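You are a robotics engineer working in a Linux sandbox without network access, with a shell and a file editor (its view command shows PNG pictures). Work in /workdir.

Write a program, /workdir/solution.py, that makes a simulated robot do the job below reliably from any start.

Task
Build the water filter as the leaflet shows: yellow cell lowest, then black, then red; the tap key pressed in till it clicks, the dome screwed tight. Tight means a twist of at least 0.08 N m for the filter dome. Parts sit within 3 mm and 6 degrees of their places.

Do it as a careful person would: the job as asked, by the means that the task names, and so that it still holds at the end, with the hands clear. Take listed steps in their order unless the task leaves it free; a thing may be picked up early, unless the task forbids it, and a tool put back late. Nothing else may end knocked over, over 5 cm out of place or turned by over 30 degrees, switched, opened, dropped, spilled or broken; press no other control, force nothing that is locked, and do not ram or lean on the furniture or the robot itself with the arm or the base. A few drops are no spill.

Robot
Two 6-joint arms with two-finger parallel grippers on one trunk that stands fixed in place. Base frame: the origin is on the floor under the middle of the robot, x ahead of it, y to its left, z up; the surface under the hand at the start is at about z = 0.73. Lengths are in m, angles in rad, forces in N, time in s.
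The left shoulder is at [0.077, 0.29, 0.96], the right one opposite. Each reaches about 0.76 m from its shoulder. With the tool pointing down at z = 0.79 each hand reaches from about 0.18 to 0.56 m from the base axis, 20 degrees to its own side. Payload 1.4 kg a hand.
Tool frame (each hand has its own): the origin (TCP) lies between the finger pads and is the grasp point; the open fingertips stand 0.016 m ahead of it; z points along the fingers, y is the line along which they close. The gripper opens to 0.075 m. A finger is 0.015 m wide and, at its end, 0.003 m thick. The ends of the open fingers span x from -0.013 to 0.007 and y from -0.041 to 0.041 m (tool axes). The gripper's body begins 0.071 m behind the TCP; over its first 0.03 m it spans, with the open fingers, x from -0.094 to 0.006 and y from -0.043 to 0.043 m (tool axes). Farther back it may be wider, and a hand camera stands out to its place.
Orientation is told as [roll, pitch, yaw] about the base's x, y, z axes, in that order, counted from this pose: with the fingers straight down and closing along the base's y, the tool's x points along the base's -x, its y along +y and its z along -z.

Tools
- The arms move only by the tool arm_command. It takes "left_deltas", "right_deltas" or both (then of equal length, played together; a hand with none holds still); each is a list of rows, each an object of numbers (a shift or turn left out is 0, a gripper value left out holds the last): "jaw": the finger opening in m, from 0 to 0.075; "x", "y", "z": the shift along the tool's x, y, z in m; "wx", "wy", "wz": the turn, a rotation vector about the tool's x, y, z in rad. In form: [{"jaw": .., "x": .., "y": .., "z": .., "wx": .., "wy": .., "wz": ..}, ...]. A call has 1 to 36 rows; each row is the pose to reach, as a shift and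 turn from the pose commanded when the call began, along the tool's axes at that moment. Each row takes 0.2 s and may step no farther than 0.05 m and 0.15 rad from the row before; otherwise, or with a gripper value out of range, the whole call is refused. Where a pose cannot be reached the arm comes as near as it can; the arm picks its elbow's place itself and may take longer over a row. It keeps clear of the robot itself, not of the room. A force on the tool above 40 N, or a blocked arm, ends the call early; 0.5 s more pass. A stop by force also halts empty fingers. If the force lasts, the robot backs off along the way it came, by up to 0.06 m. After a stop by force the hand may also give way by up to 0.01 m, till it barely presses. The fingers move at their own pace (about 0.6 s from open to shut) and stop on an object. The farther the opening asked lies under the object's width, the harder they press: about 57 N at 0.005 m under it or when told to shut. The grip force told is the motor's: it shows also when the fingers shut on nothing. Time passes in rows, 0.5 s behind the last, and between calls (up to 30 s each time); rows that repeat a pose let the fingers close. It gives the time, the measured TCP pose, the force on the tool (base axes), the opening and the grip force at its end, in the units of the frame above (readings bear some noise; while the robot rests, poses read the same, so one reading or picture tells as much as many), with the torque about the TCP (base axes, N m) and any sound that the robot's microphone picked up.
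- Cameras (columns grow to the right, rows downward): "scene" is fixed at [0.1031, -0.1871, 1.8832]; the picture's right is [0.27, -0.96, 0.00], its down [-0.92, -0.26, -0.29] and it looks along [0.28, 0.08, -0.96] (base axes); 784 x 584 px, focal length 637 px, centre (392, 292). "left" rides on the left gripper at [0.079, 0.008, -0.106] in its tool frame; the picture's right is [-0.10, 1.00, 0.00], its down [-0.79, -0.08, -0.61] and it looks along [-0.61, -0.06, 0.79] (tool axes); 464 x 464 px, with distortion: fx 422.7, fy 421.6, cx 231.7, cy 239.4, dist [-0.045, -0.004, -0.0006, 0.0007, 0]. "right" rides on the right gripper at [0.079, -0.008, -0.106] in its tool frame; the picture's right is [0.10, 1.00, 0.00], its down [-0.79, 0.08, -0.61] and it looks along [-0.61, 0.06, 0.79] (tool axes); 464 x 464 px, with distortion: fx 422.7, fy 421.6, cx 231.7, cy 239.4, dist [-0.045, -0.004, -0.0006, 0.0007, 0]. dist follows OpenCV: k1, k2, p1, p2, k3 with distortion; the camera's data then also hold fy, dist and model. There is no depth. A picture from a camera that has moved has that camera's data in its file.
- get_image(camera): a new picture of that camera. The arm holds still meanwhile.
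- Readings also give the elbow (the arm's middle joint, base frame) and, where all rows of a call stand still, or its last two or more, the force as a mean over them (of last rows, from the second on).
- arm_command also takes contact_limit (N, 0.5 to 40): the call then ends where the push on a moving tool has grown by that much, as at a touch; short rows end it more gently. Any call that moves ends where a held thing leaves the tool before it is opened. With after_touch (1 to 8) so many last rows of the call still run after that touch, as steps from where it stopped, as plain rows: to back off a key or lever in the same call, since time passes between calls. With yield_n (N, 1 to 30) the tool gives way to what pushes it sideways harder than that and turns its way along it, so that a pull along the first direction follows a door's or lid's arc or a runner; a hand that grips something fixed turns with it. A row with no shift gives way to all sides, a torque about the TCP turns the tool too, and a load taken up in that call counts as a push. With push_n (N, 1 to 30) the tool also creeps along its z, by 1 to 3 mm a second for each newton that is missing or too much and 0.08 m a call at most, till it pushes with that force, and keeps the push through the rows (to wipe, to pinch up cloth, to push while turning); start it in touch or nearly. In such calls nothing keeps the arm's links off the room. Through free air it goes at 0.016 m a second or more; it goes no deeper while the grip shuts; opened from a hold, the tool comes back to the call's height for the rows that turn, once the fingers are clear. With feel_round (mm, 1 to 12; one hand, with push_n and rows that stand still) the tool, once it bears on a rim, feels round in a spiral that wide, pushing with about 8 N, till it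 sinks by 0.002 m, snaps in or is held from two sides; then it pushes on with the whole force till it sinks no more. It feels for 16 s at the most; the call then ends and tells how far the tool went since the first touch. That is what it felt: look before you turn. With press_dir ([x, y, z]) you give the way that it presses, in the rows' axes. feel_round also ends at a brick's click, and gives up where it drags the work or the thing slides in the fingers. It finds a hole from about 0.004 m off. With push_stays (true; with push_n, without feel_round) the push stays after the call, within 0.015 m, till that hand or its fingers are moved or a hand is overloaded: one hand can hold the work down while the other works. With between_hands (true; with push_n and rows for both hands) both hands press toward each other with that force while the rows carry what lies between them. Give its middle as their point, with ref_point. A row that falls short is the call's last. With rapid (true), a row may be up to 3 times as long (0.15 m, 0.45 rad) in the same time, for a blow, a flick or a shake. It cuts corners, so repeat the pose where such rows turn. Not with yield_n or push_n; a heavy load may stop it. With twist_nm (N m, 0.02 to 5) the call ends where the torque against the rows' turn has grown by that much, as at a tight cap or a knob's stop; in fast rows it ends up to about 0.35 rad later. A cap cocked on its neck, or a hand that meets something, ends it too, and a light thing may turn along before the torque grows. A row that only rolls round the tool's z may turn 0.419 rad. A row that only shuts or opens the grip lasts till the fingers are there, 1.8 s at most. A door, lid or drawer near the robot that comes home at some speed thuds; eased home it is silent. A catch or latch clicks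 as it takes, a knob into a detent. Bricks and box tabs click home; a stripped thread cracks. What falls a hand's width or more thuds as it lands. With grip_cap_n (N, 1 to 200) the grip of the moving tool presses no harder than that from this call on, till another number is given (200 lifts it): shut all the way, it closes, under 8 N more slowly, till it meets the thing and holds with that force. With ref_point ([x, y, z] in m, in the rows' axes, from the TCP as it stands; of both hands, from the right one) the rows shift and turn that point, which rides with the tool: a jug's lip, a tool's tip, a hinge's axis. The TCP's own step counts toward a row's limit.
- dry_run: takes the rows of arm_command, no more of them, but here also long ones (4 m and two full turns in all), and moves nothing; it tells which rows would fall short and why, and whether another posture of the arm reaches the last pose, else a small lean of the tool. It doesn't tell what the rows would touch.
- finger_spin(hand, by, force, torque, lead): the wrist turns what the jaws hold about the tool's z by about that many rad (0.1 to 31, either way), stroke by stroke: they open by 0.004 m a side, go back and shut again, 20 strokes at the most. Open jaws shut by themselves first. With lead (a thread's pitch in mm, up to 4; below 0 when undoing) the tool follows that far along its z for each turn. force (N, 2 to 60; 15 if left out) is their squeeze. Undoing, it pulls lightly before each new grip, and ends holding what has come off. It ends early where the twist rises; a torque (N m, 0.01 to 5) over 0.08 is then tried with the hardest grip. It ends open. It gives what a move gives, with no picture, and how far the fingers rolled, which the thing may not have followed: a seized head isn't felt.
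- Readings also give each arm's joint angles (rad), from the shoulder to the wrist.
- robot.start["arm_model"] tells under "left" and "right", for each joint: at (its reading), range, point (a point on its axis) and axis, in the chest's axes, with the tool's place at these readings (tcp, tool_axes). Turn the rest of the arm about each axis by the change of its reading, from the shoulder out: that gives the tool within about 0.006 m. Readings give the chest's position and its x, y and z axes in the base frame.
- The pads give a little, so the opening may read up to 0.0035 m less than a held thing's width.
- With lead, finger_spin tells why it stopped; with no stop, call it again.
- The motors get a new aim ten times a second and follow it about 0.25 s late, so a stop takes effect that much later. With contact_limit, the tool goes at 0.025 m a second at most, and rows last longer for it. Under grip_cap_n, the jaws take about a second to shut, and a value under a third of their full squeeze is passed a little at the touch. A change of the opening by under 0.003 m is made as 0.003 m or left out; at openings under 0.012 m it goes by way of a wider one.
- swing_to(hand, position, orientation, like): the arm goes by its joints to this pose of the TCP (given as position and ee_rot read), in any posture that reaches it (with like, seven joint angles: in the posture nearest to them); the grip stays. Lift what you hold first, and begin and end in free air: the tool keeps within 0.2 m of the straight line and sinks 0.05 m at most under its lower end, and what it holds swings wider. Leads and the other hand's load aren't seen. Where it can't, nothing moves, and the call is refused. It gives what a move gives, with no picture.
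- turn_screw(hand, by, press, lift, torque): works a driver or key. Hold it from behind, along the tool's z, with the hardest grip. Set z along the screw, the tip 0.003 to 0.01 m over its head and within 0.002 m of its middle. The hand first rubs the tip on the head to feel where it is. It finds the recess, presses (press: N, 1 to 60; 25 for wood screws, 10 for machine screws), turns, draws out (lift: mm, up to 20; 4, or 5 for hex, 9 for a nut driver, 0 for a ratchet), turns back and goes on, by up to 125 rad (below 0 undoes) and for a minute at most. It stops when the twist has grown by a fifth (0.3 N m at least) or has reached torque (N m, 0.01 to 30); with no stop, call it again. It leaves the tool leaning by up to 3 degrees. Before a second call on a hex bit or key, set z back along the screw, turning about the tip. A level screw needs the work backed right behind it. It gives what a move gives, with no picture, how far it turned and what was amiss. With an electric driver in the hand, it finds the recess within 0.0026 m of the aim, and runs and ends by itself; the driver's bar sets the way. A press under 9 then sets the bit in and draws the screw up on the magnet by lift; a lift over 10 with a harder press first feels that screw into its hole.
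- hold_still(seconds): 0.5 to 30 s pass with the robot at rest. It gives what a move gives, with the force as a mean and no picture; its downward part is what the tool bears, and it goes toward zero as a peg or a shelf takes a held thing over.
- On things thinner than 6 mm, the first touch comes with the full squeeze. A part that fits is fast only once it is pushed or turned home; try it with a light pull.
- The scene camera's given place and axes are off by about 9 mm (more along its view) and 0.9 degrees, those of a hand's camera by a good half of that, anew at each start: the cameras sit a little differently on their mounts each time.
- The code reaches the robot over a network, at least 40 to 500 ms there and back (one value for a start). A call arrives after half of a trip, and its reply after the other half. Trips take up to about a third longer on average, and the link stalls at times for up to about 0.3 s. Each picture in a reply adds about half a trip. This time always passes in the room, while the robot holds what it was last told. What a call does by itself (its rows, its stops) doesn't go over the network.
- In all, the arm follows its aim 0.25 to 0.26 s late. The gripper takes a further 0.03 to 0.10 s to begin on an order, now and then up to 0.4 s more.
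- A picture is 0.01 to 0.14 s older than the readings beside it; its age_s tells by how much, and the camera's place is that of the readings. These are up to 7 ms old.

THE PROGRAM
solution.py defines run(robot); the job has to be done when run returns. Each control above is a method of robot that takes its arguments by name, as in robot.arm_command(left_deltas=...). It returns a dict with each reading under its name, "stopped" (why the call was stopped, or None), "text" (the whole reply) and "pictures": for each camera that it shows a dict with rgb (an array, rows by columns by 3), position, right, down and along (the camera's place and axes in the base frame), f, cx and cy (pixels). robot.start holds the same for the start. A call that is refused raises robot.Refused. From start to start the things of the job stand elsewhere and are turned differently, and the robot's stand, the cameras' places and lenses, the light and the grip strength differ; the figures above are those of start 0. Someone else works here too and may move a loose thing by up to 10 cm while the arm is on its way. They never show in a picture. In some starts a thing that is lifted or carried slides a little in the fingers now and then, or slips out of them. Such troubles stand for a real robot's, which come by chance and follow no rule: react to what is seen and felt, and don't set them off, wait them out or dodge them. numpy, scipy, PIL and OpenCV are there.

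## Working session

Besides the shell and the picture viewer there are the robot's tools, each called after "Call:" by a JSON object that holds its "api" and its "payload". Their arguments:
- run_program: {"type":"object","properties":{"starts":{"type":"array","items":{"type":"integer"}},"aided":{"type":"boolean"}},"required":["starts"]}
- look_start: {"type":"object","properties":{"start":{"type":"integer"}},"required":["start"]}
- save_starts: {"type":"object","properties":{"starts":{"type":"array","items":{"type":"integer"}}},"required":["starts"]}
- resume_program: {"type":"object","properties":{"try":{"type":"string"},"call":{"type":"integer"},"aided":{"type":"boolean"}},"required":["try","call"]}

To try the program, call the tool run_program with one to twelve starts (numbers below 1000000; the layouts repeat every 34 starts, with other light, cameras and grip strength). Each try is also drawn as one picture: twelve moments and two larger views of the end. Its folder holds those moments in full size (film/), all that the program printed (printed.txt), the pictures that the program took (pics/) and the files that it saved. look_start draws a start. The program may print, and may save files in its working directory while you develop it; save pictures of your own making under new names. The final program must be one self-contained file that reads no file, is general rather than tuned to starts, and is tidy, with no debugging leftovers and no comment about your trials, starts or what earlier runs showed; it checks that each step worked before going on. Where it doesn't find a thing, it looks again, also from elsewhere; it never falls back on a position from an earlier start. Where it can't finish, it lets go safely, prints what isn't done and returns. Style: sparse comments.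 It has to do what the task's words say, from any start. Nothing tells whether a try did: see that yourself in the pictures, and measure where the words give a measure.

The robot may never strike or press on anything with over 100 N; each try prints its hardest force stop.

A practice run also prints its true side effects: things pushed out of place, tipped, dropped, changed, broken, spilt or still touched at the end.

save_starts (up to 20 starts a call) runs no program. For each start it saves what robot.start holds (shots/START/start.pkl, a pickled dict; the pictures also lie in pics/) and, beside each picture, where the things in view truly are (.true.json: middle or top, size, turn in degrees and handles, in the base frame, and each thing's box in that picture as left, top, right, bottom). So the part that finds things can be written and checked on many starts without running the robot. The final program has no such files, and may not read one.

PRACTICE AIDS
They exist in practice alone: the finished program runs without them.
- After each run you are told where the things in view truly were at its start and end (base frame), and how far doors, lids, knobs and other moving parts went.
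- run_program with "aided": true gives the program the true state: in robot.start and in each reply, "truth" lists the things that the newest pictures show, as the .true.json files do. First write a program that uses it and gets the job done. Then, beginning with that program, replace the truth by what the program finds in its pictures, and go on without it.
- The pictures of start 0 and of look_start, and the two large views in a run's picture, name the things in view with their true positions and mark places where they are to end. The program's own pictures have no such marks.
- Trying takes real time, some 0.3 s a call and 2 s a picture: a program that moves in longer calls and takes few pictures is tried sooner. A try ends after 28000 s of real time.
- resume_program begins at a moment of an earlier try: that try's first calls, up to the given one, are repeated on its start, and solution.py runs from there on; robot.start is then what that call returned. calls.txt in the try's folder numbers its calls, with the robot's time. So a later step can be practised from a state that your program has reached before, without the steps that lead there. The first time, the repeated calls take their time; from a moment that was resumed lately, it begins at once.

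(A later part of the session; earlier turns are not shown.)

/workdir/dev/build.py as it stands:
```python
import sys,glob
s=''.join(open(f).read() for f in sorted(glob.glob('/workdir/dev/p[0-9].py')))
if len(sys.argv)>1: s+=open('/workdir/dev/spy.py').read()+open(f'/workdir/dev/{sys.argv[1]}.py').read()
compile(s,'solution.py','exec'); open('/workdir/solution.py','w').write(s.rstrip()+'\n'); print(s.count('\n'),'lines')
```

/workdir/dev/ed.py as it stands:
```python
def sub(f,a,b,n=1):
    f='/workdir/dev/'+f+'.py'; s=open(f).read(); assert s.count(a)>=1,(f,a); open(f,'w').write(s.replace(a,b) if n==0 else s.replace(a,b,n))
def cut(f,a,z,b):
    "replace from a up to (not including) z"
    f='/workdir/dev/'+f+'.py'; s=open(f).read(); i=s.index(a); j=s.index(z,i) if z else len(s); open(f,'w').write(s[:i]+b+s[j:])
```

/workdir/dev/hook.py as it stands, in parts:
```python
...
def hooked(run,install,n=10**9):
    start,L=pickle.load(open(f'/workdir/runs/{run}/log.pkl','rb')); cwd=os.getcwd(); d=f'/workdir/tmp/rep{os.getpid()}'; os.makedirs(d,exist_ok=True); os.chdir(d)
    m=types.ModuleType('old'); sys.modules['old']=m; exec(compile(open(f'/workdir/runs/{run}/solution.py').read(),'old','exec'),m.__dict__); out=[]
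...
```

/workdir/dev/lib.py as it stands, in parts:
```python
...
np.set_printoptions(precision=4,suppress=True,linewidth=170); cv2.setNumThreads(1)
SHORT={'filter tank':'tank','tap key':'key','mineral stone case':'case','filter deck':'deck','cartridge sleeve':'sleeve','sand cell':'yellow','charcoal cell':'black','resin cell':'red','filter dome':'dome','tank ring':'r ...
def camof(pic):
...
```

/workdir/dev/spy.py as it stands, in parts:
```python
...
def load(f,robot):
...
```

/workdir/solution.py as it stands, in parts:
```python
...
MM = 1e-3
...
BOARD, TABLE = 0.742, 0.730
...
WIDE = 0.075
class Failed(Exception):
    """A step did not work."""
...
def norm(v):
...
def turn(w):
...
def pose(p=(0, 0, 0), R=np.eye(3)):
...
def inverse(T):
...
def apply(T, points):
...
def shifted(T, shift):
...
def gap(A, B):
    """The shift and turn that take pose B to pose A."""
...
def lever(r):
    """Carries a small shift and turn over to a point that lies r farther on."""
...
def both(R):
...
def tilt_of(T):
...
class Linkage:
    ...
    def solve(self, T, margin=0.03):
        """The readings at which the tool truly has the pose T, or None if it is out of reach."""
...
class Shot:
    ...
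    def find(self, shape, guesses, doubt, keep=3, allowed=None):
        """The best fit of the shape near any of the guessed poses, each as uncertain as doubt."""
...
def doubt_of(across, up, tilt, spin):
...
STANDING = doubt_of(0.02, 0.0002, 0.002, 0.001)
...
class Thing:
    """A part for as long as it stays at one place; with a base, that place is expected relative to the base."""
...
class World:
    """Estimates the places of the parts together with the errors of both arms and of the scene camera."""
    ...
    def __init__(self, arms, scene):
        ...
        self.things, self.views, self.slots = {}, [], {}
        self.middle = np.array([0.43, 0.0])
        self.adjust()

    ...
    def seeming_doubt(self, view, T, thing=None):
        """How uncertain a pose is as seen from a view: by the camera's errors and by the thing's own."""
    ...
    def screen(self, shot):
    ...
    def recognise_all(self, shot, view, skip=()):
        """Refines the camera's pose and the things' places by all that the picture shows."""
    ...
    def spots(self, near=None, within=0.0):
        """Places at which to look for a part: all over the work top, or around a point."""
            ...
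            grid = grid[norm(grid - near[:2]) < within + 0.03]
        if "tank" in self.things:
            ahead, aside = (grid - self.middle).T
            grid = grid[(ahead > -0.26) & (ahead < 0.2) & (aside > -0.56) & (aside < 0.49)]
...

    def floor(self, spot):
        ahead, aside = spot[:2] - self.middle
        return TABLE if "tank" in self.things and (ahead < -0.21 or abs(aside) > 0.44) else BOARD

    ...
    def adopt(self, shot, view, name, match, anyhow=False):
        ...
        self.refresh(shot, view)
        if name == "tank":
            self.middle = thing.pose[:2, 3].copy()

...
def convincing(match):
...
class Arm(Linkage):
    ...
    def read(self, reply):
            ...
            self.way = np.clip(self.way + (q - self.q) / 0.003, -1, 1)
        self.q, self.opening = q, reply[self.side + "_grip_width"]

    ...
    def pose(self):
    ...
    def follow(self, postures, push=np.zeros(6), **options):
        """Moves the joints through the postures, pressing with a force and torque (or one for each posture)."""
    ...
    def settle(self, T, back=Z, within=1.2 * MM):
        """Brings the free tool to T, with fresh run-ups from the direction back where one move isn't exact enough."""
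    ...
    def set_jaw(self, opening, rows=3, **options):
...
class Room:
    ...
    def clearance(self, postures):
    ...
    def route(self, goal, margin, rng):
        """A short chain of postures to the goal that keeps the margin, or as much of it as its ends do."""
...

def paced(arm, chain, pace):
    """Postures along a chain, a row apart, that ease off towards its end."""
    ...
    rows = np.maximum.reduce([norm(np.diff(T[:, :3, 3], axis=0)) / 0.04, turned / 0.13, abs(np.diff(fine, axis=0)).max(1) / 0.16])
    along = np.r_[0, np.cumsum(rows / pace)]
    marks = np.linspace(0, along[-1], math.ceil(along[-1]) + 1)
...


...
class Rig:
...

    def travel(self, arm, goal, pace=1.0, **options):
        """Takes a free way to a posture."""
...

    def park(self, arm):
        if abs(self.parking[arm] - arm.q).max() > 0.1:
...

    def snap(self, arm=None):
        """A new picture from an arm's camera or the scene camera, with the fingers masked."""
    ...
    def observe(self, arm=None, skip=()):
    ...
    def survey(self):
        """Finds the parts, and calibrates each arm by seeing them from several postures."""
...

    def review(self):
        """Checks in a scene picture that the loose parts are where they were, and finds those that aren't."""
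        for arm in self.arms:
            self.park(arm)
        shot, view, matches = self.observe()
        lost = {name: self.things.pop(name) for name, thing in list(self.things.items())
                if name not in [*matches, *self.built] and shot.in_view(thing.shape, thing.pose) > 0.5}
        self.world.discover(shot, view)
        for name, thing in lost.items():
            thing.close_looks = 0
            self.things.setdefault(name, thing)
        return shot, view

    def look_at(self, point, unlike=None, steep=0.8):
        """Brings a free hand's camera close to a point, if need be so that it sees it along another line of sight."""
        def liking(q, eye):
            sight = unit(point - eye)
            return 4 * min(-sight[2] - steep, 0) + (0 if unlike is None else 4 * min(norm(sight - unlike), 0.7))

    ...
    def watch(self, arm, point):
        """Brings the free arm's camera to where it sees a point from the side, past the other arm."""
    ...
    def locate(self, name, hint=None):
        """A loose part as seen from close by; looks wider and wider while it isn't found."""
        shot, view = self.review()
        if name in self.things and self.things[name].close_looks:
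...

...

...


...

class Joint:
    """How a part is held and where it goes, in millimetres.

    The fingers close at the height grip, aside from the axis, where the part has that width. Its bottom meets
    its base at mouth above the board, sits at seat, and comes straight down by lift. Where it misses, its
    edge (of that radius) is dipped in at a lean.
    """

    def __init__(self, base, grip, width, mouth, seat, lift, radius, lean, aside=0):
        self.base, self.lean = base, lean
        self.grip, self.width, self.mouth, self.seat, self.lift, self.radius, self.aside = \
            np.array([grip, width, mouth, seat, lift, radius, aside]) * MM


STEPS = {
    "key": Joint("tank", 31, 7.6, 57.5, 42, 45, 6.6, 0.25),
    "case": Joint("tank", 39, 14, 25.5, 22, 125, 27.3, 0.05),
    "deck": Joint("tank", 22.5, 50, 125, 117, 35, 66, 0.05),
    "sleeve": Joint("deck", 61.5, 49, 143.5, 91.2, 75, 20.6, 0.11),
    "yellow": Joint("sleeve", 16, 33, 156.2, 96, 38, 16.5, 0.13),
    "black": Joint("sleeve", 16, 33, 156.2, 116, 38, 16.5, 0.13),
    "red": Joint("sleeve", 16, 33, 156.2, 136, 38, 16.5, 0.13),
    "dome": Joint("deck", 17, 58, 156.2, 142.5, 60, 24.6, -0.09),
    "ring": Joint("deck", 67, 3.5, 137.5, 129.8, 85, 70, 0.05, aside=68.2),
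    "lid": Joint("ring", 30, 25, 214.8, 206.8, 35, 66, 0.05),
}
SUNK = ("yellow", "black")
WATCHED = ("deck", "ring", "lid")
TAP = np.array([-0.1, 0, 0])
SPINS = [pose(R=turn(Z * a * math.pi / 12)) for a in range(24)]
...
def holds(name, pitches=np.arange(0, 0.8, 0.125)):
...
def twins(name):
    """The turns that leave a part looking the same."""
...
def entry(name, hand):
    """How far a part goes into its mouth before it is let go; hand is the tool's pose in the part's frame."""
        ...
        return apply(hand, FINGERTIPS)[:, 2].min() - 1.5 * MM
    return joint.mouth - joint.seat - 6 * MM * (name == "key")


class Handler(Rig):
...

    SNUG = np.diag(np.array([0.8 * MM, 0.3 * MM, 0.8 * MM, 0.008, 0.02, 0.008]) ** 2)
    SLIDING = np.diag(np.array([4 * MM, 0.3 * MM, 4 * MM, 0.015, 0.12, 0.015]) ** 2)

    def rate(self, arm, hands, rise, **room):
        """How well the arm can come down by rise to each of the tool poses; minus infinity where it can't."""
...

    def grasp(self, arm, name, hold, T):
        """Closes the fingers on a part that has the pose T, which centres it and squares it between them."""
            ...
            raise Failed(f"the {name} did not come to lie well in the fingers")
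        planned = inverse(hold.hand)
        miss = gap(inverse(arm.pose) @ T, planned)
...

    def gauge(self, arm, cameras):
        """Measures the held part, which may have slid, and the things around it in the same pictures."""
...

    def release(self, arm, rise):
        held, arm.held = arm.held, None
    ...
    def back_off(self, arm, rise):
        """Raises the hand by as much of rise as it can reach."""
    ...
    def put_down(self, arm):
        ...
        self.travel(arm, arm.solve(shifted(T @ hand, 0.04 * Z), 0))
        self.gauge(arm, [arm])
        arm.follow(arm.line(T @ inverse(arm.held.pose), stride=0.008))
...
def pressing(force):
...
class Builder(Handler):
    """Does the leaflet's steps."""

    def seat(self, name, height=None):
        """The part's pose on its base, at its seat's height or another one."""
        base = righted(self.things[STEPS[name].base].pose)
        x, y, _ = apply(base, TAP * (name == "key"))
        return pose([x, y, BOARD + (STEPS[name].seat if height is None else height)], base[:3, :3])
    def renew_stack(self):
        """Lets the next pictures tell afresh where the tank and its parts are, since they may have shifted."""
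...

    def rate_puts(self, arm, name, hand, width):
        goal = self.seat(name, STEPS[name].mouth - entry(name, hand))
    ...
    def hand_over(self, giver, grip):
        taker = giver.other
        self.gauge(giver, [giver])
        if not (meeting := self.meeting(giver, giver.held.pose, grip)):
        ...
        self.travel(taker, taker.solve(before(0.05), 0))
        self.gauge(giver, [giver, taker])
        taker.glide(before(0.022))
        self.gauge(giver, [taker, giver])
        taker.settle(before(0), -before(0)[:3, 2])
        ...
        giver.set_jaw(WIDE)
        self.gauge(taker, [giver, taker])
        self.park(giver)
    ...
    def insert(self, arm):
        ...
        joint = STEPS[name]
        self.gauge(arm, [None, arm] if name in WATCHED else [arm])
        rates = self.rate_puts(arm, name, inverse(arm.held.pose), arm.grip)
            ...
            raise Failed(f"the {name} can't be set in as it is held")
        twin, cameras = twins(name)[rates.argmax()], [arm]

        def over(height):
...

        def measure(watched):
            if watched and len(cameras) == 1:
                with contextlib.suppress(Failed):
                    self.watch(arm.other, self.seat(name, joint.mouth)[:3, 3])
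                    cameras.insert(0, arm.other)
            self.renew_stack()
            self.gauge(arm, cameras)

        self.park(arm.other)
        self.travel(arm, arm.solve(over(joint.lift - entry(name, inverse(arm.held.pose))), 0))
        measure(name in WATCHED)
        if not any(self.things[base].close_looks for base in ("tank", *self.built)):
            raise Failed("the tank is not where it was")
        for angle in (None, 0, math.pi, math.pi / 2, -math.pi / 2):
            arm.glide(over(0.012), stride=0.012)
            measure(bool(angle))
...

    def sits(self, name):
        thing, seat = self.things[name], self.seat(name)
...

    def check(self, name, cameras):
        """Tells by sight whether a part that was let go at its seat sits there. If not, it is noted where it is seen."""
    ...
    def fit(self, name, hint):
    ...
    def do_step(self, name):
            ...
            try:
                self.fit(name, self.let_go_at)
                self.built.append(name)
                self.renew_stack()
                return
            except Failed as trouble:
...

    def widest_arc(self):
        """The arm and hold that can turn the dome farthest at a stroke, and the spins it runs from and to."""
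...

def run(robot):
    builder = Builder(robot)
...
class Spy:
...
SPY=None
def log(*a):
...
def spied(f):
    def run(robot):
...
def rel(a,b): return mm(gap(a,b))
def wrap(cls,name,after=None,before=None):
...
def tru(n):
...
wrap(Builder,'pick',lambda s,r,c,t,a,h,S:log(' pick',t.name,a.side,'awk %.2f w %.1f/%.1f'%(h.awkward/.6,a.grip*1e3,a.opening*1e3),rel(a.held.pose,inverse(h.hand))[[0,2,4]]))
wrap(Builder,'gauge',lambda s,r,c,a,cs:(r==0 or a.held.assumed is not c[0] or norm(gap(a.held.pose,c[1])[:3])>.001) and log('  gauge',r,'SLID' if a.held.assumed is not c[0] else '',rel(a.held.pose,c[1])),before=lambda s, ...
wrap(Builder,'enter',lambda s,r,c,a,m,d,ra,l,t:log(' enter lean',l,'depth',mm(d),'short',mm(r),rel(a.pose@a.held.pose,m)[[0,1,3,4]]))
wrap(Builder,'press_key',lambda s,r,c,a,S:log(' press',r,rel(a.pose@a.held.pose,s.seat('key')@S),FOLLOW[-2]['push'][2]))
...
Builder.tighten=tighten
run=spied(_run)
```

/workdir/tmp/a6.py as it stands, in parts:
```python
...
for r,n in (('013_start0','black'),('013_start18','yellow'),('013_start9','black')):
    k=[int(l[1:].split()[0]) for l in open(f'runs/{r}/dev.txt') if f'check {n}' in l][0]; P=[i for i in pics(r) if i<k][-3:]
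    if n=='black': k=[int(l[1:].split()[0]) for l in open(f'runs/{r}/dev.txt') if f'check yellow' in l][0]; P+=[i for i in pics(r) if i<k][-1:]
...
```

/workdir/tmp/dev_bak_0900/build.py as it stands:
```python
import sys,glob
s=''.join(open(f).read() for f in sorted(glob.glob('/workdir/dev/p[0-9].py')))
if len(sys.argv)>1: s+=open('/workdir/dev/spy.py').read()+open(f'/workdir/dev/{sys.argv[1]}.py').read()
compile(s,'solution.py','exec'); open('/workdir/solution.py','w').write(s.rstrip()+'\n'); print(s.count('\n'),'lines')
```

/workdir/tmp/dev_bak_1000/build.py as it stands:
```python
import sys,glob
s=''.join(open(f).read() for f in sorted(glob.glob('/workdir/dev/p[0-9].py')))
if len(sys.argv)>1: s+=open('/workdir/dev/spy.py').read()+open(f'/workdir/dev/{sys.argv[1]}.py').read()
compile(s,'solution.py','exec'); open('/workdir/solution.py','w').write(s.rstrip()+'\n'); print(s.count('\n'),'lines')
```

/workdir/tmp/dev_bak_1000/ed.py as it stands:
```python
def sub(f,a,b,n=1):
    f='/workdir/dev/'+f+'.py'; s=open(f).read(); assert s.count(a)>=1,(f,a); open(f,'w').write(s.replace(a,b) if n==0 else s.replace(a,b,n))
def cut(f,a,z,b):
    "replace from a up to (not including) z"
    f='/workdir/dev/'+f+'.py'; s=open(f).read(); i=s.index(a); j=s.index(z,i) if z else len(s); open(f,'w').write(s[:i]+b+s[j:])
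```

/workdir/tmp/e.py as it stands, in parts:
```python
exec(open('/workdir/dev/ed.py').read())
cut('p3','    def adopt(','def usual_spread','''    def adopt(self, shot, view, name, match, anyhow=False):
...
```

View /workdir/tmp/s.png

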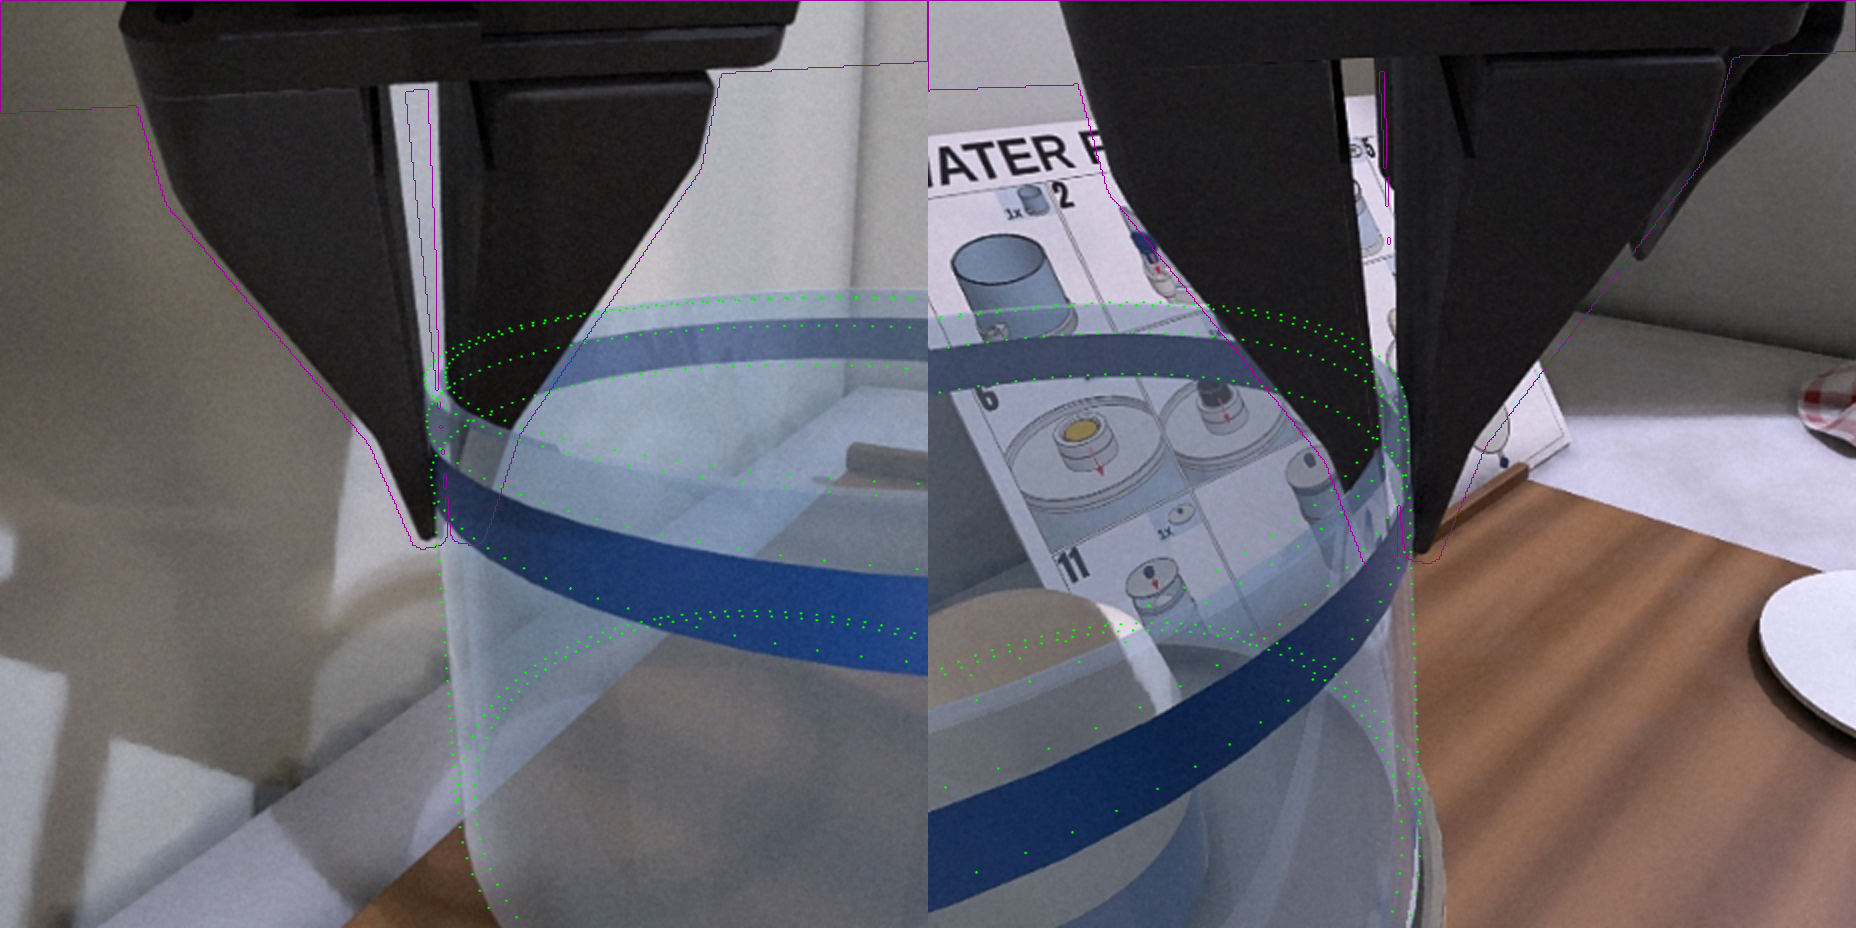

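```bash
cd /workdir && cp -r dev tmp/dev_bak_1130 && cat > tmp/e1.py <<'EOF'
exec(open('/workdir/dev/ed.py').read())
# ---- gauge
sub('p6','''    SLIDING = np.diag(np.array([4 * MM, 0.3 * MM, 4 * MM, 0.015, 0.12, 0.015]) ** 2)''','''    LOOSE = np.diag(np.array([4 * MM, 0.4 * MM, 4 * MM, 0.015, 0.04, 0.015]) ** 2)''')
cut('p6','    def gauge(self','    def release','''    def gauge(self, arm, *others):
        """Measures the held part, which may have slid, and what is around it: by its own camera and the others'."""
        held, hand = arm.held, arm.pose
        shot, view = self.snap(arm)
        self.world.screen(shot)
        L, pads = both(hand[:3, :3]) @ lever(held.assumed[:3, 3] - 0.01 * Z), pose(0.01 * Z)
        snug, loose = L @ self.SNUG @ L.T, L @ self.LOOSE @ L.T
        noise = np.diag(World.FIT_NOISE ** 2) * 4
        swings = [pads @ pose(R=turn(Y * angle)) @ inverse(pads) for angle in np.linspace(-0.3, 0.3, 9)]
        stayed = shot.find(held.shape, [hand @ held.assumed], 2 * snug + noise)
        moved = shot.find(held.shape, [hand @ swing @ held.assumed for swing in swings], loose + noise, len(swings))
        if slid := convincing(moved) and moved.edges > stayed.edges + 0.08:
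            held.assumed = inverse(hand) @ moved.pose
        part = Thing(held.name, hand @ held.assumed, snug if convincing(stayed) and not slid else loose)
        self.things[held.name] = part
        self.world.recognise_all(shot, view)
        for other in others:
            self.observe(other)
        del self.things[held.name]
        held.pose = inverse(arm.pose) @ part.pose
        return part.close_looks

''')
sub('p6','self.gauge(arm, [arm])','self.gauge(arm)')
sub('p7','self.gauge(giver, [giver])','self.gauge(giver)')
sub('p7','self.gauge(giver, [giver, taker])','self.gauge(giver, taker)')
sub('p7','self.gauge(giver, [taker, giver])','self.gauge(giver, taker)')
sub('p7','self.gauge(taker, [giver, taker])','self.gauge(taker, giver)')
sub('p7','self.gauge(arm, [None, arm] if name in WATCHED else [arm])','self.gauge(arm)')
sub('p7','twin, cameras = twins(name)[rates.argmax()], [arm]','twin, watchers = twins(name)[rates.argmax()], []')
cut('p7','        def measure(watched):','        for angle in (None','''        def measure(watched):
            """Measures part and mouth together, if need be with the other hand watching. Tells if it sees the tank."""
            if watched and not watchers:
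                with contextlib.suppress(Failed):
                    self.watch(arm.other, self.seat(name, joint.mouth)[:3, 3])
                    watchers.append(arm.other)
            self.renew_stack()
            self.gauge(arm, *watchers)
            return any(self.things[base].close_looks for base in ("tank", *self.built))

        self.park(arm.other)
        self.travel(arm, arm.solve(over(joint.lift - entry(name, inverse(arm.held.pose))), 0))
        if not measure(name in WATCHED) and not measure(True):
            raise Failed("the tank is not where it was")
''')
# ---- travel: jaws open only where there is room
cut('p5','    def travel(self','    def park','''    def travel(self, arm, goal, **options):
        """Takes a free way to a posture. Fingers that are to open wait with it while they are near something."""
        if goal is None:
            raise Unreachable
        room, jaw = self.room(arm, **options), arm.jaw
        chain = room.route(goal, self.margin, self.rng)
        postures = paced(arm, chain)
        if jaw > arm.opening + 3 * MM and (cramped := int((room.clearance([arm.q, *postures]) > 0.01).argmax())):
            arm.jaw = arm.opening
            stopped = arm.follow(postures[:cramped])
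            arm.jaw, postures = jaw, [] if stopped else postures[cramped:] + [goal] * 2
        if not postures or arm.follow(postures):
            raise Failed("the arm was stopped on its way")
        arm.offset = np.zeros(3)

''')
sub('p4','def paced(arm, chain, pace):','def paced(arm, chain):')
sub('p4','np.cumsum(rows / pace)','np.cumsum(rows)')
sub('p4','''        self.q, self.opening = q, reply[self.side + "_grip_width"]''','''        self.q, self.opening, self.twist = q, reply[self.side + "_grip_width"], reply[self.side + "_ft_torque"][2]''')
# ---- board's middle is fixed by the first sight of the tank
sub('p3','''        self.middle = np.array([0.43, 0.0])
''','''        self.middle, self.middle_known = np.array([0.43, 0.0]), False
''')
sub('p3','''        if name == "tank":
            self.middle = thing.pose[:2, 3].copy()''','''        if name == "tank" and not self.middle_known:
            self.middle, self.middle_known = thing.pose[:2, 3].copy(), True''')
sub('p3','''        if "tank" in self.things:
            ahead, aside''','''        if self.middle_known:
            ahead, aside''')
sub('p3','TABLE if "tank" in self.things and','TABLE if self.middle_known and')
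# ---- joints
cut('p6','class Joint:','SUNK =','''class Joint:
    """How a part is held and where it goes, in millimetres.

    The fingers close at the height grip, aside from the axis, where the part has that width. Its bottom meets
    its base at mouth above the board, sits at seat, and comes straight down by lift; the last of the way, home,
    takes pressing or screwing. Where it misses, its edge (of that radius) is dipped in at a lean.
    """

    def __init__(self, base, grip, width, mouth, seat, lift, radius, lean, aside=0, home=0):
        self.base, self.lean = base, lean
        self.grip, self.width, self.mouth, self.seat, self.lift, self.radius, self.aside, self.home = \\
            np.array([grip, width, mouth, seat, lift, radius, aside, home]) * MM


STEPS = {
    "key": Joint("tank", 31, 7.6, 57.5, 42, 45, 6.6, 0.25, home=6),
    "case": Joint("tank", 39, 14, 25.5, 22, 125, 27.3, 0.05),
    "deck": Joint("tank", 22.5, 50, 125, 117, 35, 66, 0.05),
    "sleeve": Joint("deck", 61.5, 49, 143.5, 91.2, 75, 20.6, 0.11),
    "yellow": Joint("sleeve", 16, 33, 156.2, 96, 38, 16.5, 0.13),
    "black": Joint("sleeve", 16, 33, 156.2, 116, 38, 16.5, 0.13),
    "red": Joint("sleeve", 16, 33, 156.2, 136, 38, 16.5, 0.13),
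    "dome": Joint("deck", 17, 58, 156.2, 136.2, 60, 24.6, -0.09, home=6.3),
    "ring": Joint("deck", 67, 3.5, 137.5, 129.8, 85, 70, 0.05, aside=68.2),
    "lid": Joint("ring", 30, 25, 214.8, 206.8, 35, 66, 0.05),
}
TIGHT = 0.08
''')
sub('p6','''joint.seat - 6 * MM * (name == "key")''','''joint.seat - joint.home''')
cut('p7','    def sits(self','    def check','''    def proud(self, name):
        """How far a part is seen to stand above its seat."""
        thing = self.things[name]
        return (thing.middle - apply(self.seat(name), thing.shape.middle))[2]

    def sits(self, name):
        thing, seat = self.things[name], self.seat(name)
        aside = norm((thing.middle - apply(seat, thing.shape.middle))[:2])
        askew = abs(thing.pose[:3, 0] @ seat[:3, 1]) if name == "key" else 0
        captive = name in ("red", "dome")
        slack = 2 if captive else 1
        return (aside < 3 * MM * slack and max(tilt_of(thing.pose), askew) < 0.09 * slack
                and -6 * MM < self.proud(name) < 2.5 * MM * slack + STEPS[name].home * captive)

''')
sub('p7','''                self.fit(name, self.let_go_at)
''','''                self.fit(name, self.let_go_at)
                if name == "dome":
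                    self.tighten()
''')
cut('p7','    def widest_arc','def run(','''    def dome_hand(self, hold, spin):
        return self.seat("dome", STEPS["dome"].seat + STEPS["dome"].home) @ pose(R=turn(Z * spin)) @ hold.hand

    def widest_arc(self):
        """The arm and hold that can turn the dome farthest at a stroke, and the spins that such a stroke runs through."""
        ways, step = [], 2 * math.pi / len(SPINS)
        for arm, hold in itertools.product(self.arms, holds("dome")):
            hands = [self.dome_hand(hold, i * step) for i in range(len(SPINS))]
            rates = np.tile(self.rate(arm, hands, 0.06, opening=WIDE, snug=["dome"]), 2)
            for first, steps in itertools.product(range(len(SPINS)), range(2, 11)):
                worth = min(rates[first:first + steps + 1].min(), 1.3) + 0.12 * steps - hold.awkward
                ways.append((worth, arm, hold, np.linspace(first + steps, first, 4 * steps + 1) * step))
        worth, *way = max(ways, key=lambda way: way[0])
        if worth == -np.inf:
            raise Failed("the dome can't be turned from anywhere")
        return way

    def stroke(self, arm, hold, spins, push):
        """Turns the dome through the spins, and the open hand back. Tells whether the twist has risen to tight."""
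        arm.settle(self.dome_hand(hold, spins[0]))
        postures = [arm.solve(self.dome_hand(hold, spin), 0) for spin in spins]
        if any(q is None for q in postures):
            raise Unreachable
        self.pinch(arm, "dome", hold)
        for done in range(5, len(postures) + 1, 4):
            stopped = arm.follow(postures[done - 4:done], pressing(push))
            self.twists.append(arm.twist)
            if (tight := np.mean(self.twists[-3:]) > np.median(self.twists) + TIGHT) or stopped:
                break
        arm.set_jaw(WIDE, 4)
        arm.follow(postures[:done][::-2])
        return tight

    def tighten(self):
        """Screws the dome down. Pressing on it keeps the loose deck from turning along till the dome is tight."""
        arm, hold, spins = self.widest_arc()
        self.park(arm.other)
        arm.jaw = WIDE
        self.travel(arm, arm.solve(shifted(self.dome_hand(hold, spins[0]), 0.04 * Z), 0))
        tight, push = False, 7
        for _ in range(math.ceil(22 / np.ptp(spins))):
            self.renew_stack()
            dome = self.things["dome"] = Thing("dome", self.seat("dome", self.things["dome"].pose[2, 3] - BOARD),
                                               doubt_of(0.6 * MM, 3 * MM, 0.01, 0.05), self.things["tank"])
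            self.observe(arm)
            down = dome.close_looks and self.proud("dome") < 0.4 * STEPS["dome"].home
            if tight and down:
                return self.back_off(arm, 0.06)
            tight = self.stroke(arm, hold, spins, push)
            push = min(push + 0.7 * bool(down), 11)
        raise Failed("the dome is not tight yet")

    def build(self):
        self.survey()
        for name in STEPS:
            self.do_step(name)


''')
sub('p7','''    """Does the leaflet's steps."""
''','''    """Does the leaflet's steps."""

    def __init__(self, robot):
        super().__init__(robot)
        self.twists = []
''')
cut('p6','    def grasp(self','        planned = inverse','''    def pinch(self, arm, name, hold):
        arm.set_jaw(0, 5)
        if abs(arm.opening + 1.2 * MM - hold.width) > 2.8 * MM:
            arm.set_jaw(hold.opening)
            raise Failed(f"the {name} did not come to lie well in the fingers")

    def grasp(self, arm, name, hold, T):
        """Closes the fingers on a part that has the pose T, which centres it and squares it between them."""
        self.pinch(arm, name, hold)
''')
# ---- a moved stack
sub('p7','''    def rate_puts(self''','''    def review(self):
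        """Also finds the tank afresh, by the widest of its parts, if it is gone from its place."""
        shot, view, matches = super().review()
        stack = [name for name in ("tank", *self.built) if name in ("tank", *WATCHED)]
        if "tank" in self.things and not matches.keys() & stack:
            top, tank = self.things[stack[-1]], self.things["tank"]
            shot.screens = []
            guesses = [pose(np.r_[spot, top.pose[2, 3]], top.pose[:3, :3]) for spot in self.world.spots(tank.middle, 0.1)]
            found = shot.find(top.shape, guesses, self.world.seeming_doubt(view, top.pose) + STANDING, 6)
            if convincing(found):
                T = shifted(tank.pose, (found.pose - top.pose)[:3, 3] * [1, 1, 0])
                doubt = doubt_of(3 * MM, 0.3 * MM, 0.004, 0.05)
                yaws = [T @ pose(R=turn(Z * yaw)) for yaw in np.linspace(-0.8, 0.8, 17)]
                self.things["tank"] = Thing("tank", shot.find(tank.shape, yaws, doubt, len(yaws)).pose, doubt)
                self.renew_stack()
        return shot, view, matches

    def rate_puts(self''')
sub('p5','''if name not in [*matches, *self.built] and''','''if name not in [*matches, "tank", *self.built] and''')
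sub('p5','''            self.things.setdefault(name, thing)
        return shot, view''','''            self.things.setdefault(name, thing)
        return shot, view, matches''')
sub('p5','shot, view = self.review()','shot, view, _ = self.review()')
# ---- spy
cut('spy',"wrap(Builder,'gauge'","wrap(Builder,'enter'","""wrap(Builder,'gauge',lambda s,r,c,a,*cs:(r==0 or a.held.assumed is not c[0] or norm(gap(a.held.pose,c[1])[:3])>.0015) and log('  gauge',r,'SLID' if a.held.assumed is not c[0] else '',rel(a.held.pose,c[1])),before=lambda s,a,*cs:(a.held.assumed,a.held.pose))
wrap(Builder,'stroke',lambda s,r,c,a,h,sp,p:log('  stroke',a.side,r,'F %.1f was proud %.1f'%(p,s.proud('dome')*1e3),s.twists[c:],[SPY.truth[n]['yaw'] for n in('dome','deck','tank')],SPY.truth['dome']['centre'][2]),before=lambda s,*a:len(s.twists))
wrap(Builder,'tighten',lambda s,r,c:log(' tightened proud %.1f'%(s.proud('dome')*1e3),tru('dome')))
""")
open('/workdir/dev/x7.py','w').write('run=spied(_run)\n')
EOF
python tmp/e1.py && python dev/build.py x7 && python -c "import ast;ast.parse(open('solution.py').read())"; cat dev/fake.py; python -m pyflakes solution.py 2>&1 | head
```

```text
2033 lines
# kinematic stand-in for catching plain bugs
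exec(open('/workdir/dev/lib.py').read())
class Fake:
    class Refused(Exception): pass
    def __init__(s,k):
        s.start=pickle.load(open(f'/workdir/shots/{k}/start.pkl','rb')); s.o=dict(s.start); s.L={h:Linkage(h) for h in('left','right')}
        s.T={h:pose(s.o[h+'_position'],Rotation.from_euler('xyz',s.o[h+'_ee_rot']).as_matrix()@FINGERS_DOWN) for h in s.L}
    def arm_command(s,**k):
        for h in s.L:
            if h+'_deltas' in k:
                r=k[h+'_deltas'][-1]; T=s.T[h]=s.T[h]@pose([r[c] for c in 'xyz'],turn([r['w'+c] for c in 'xyz'])); s.o['t']+=.2*len(k[h+'_deltas'])+.7
                s.o.update({h+'_position':T[:3,3],h+'_ee_rot':Rotation.from_matrix(T[:3,:3]@FINGERS_DOWN).as_euler('xyz'),h+'_joint angles':np.insert(s.L[h].solve_nominal(T),2,0),h+'_grip_width':r['jaw']})
        return dict(s.o,pictures={})
    def get_image(s,camera):
        p=dict(s.start['pictures'][camera])
        if camera!='scene': p['rgb']=p['rgb']*0+100
        return dict(pictures={camera:p},text='')
if __name__=='__main__':
    os.chdir('/workdir/tmp'); exec(open('/workdir/solution.py').read()); run(Fake(int(sys.argv[1])))
python3.13: No module named pyflakes
```

```bash
cd /workdir && cat > tmp/e1.py <<'EOF'
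exec(open('/workdir/dev/ed.py').read())
cut('p5','        room, jaw = self.room(arm, **options), arm.jaw','        arm.offset = np.zeros(3)','''        room = self.room(arm, **options)
        postures = paced(arm, room.route(goal, self.margin, self.rng))
        legs = [(arm.jaw, postures)]
        if arm.jaw > arm.opening + 3 * MM and (cramped := (room.clearance([arm.q, *postures]) > 0.01).argmax()):
            legs = [(arm.opening, postures[:cramped]), (arm.jaw, postures[cramped:] + [goal] * 2)]
        for jaw, leg in legs:
            arm.jaw = jaw
            if arm.follow(leg):
                raise Failed("the arm was stopped on its way")
''')
sub('p7','np.median(self.twists) + TIGHT','np.median(self.twists[:40]) + TIGHT')
sub('p7','''                self.things["tank"] = Thing("tank", shot.find(tank.shape, yaws, doubt, len(yaws)).pose, doubt)
''','''                turned = shot.find(tank.shape, yaws, doubt, len(yaws))
                self.things["tank"] = Thing("tank", turned.pose if turned.edges else T, doubt)
''')
EOF
python tmp/e1.py && python dev/build.py x7 && cat > dev/sumry.py <<'EOF'
# sumry.py RUNNO: per start, troubles from dev.txt and the true end state
import sys,glob,pickle,re,numpy as np
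SHORT={'filter tank':'tank','tap key':'key','mineral stone case':'case','filter deck':'deck','cartridge sleeve':'sleeve','sand cell':'yellow','charcoal cell':'black','resin cell':'red','filter dome':'dome','tank ring':'ring','tank lid':'lid'}
W=dict(key=(-100,0,0),case=(0,0,-17),deck=(0,0,68),sleeve=(0,0,62),yellow=(0,0,44),black=(0,0,64),red=(0,0,84),dome=(0,0,103),ring=(0,0,110),lid=(0,0,164))
for d in sorted(glob.glob(f'/workdir/runs/{sys.argv[1]}_start*'),key=lambda d:int(d.split('start')[1])):
    try: s,L=pickle.load(open(d+'/log.pkl','rb'))
    except Exception as e: print(d,'no log'); continue
    T={}; t0=None; rel={}
    for l in [s]+L:
        now={SHORT[t['name']]:t for t in l.get('truth',[]) if t['name'] in SHORT}; T.update(now); t0=t0 or T.get('tank')
        if 'tank' in T:
            a=np.radians(T['tank']['yaw']+90); R=np.array([[np.cos(a),np.sin(a),0],[-np.sin(a),np.cos(a),0],[0,0,1]])
            for n,t in now.items():
                if 'tank' in now or n not in rel or norm_(t)!=rel[n][2] if (norm_:=lambda t:tuple(t['centre'])) else 0: rel[n]=(R@(np.array(t['centre'])-T['tank']['centre'])*1e3-[19,0,0],t['tilt'],norm_(t))
    bad=[(n,(rel[n][0]-w).round().tolist(),rel[n][1]) for n,w in W.items() if n in rel and (np.linalg.norm(rel[n][0]-w)>3.1 or min(rel[n][1],180-rel[n][1] if n in('yellow','black','red') else 99)>4)]
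    txt=open(d+'/dev.txt').read().split('\n'); step=''
    print('##',d.split('/')[-1],'calls',len(L),'tank moved',T and ((np.array(T['tank']['centre'])-t0['centre'])*1e3).round()[:2],T and T['tank']['yaw']-t0['yaw'],'key yaw',T and T['key']['yaw'],'OFF' if bad else 'ok',bad[:3] or '')
    n=0
    for l in txt:
        if '==' in l: step=l.split('== ')[-1]
        if re.search(r'FAIL|Error|Traceback|SLID|put down|enter lean -?0\.|\[stop\]|missing \[.+\]|crack|thud|out of reach',l) and n<int(sys.argv[2] if len(sys.argv)>2 else 8): n+=1; print('  ',step,re.sub(r'\s+',' ',l)[:150])
EOF
python dev/sumry.py 014 2
```

```text
2034 lines
## 014_start0 calls 378 tank moved [0. 0.] 0.0 key yaw 89.0 ok 
   key [46 112s] gauge 2 SLID [ -0.9 0.3 1.2 -35.5 25.6 -4.3]
   deck [104 202s] gauge 0 SLID [ -2.6 -0.1 -0.2 8.3 -174.8 -3.4]
## 014_start5 calls 425 tank moved [1. 0.] 0.0 key yaw 90.0 OFF [('yellow', [-3.0, -1.0, -0.0], 0), ('black', [-3.0, -1.0, -0.0], 0)]
   sleeve [133 262s] FAIL in fit : the tank is not where it was @ ['fit:1816', 'insert:1731']
   sleeve [140 274s] put down sleeve [0.404 0.218 0.775] tilt 0.01
## 014_start6 calls 362 tank moved [6. 1.] -1.0 key yaw 91.0 OFF [('yellow', [-3.0, -1.0, -0.0], 0)]
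   key [49 114s] gauge 2 SLID [ 0.2 -0. 0.4 30. 20.4 2.7]
## 014_start8 calls 274 tank moved [0. 0.] 0.0 key yaw 91.0 OFF [('deck', [-113.0, 188.0, -117.0], 0), ('sleeve', [88.0, 181.0, -92.0], 0), ('yellow', [78.0, -402.0, -96.0], 0)]
   case [83 174s] FAIL in pick : the case is not where it was @ ['pick:1464']
   case [100 208s] gauge 1 SLID [ -1.4 -0.6 1.2 5.9 -83. -2.9]
## 014_start15 calls 391 tank moved [0. 0.] 0.0 key yaw 90.0 ok 
   key [46 113s] gauge 1 SLID [ 1.8 0. 1.7 46.4 0.9 -6.9]
   deck [100 208s] [stop] stopped in row 3 (left hand): the held thing left the tool; the commanded pose is now the measured one
## 014_start16 calls 374 tank moved [0. 1.] -1.0 key yaw 90.0 ok 
   key [49 140s] gauge 2 SLID [ 0.1 0.3 0.8 -29.1 19.1 -2.5]
   dome [225 532s] enter lean -0.09 depth 13.7 short -1.9 [ 1.1 1.7 -6.7 5.4]
```

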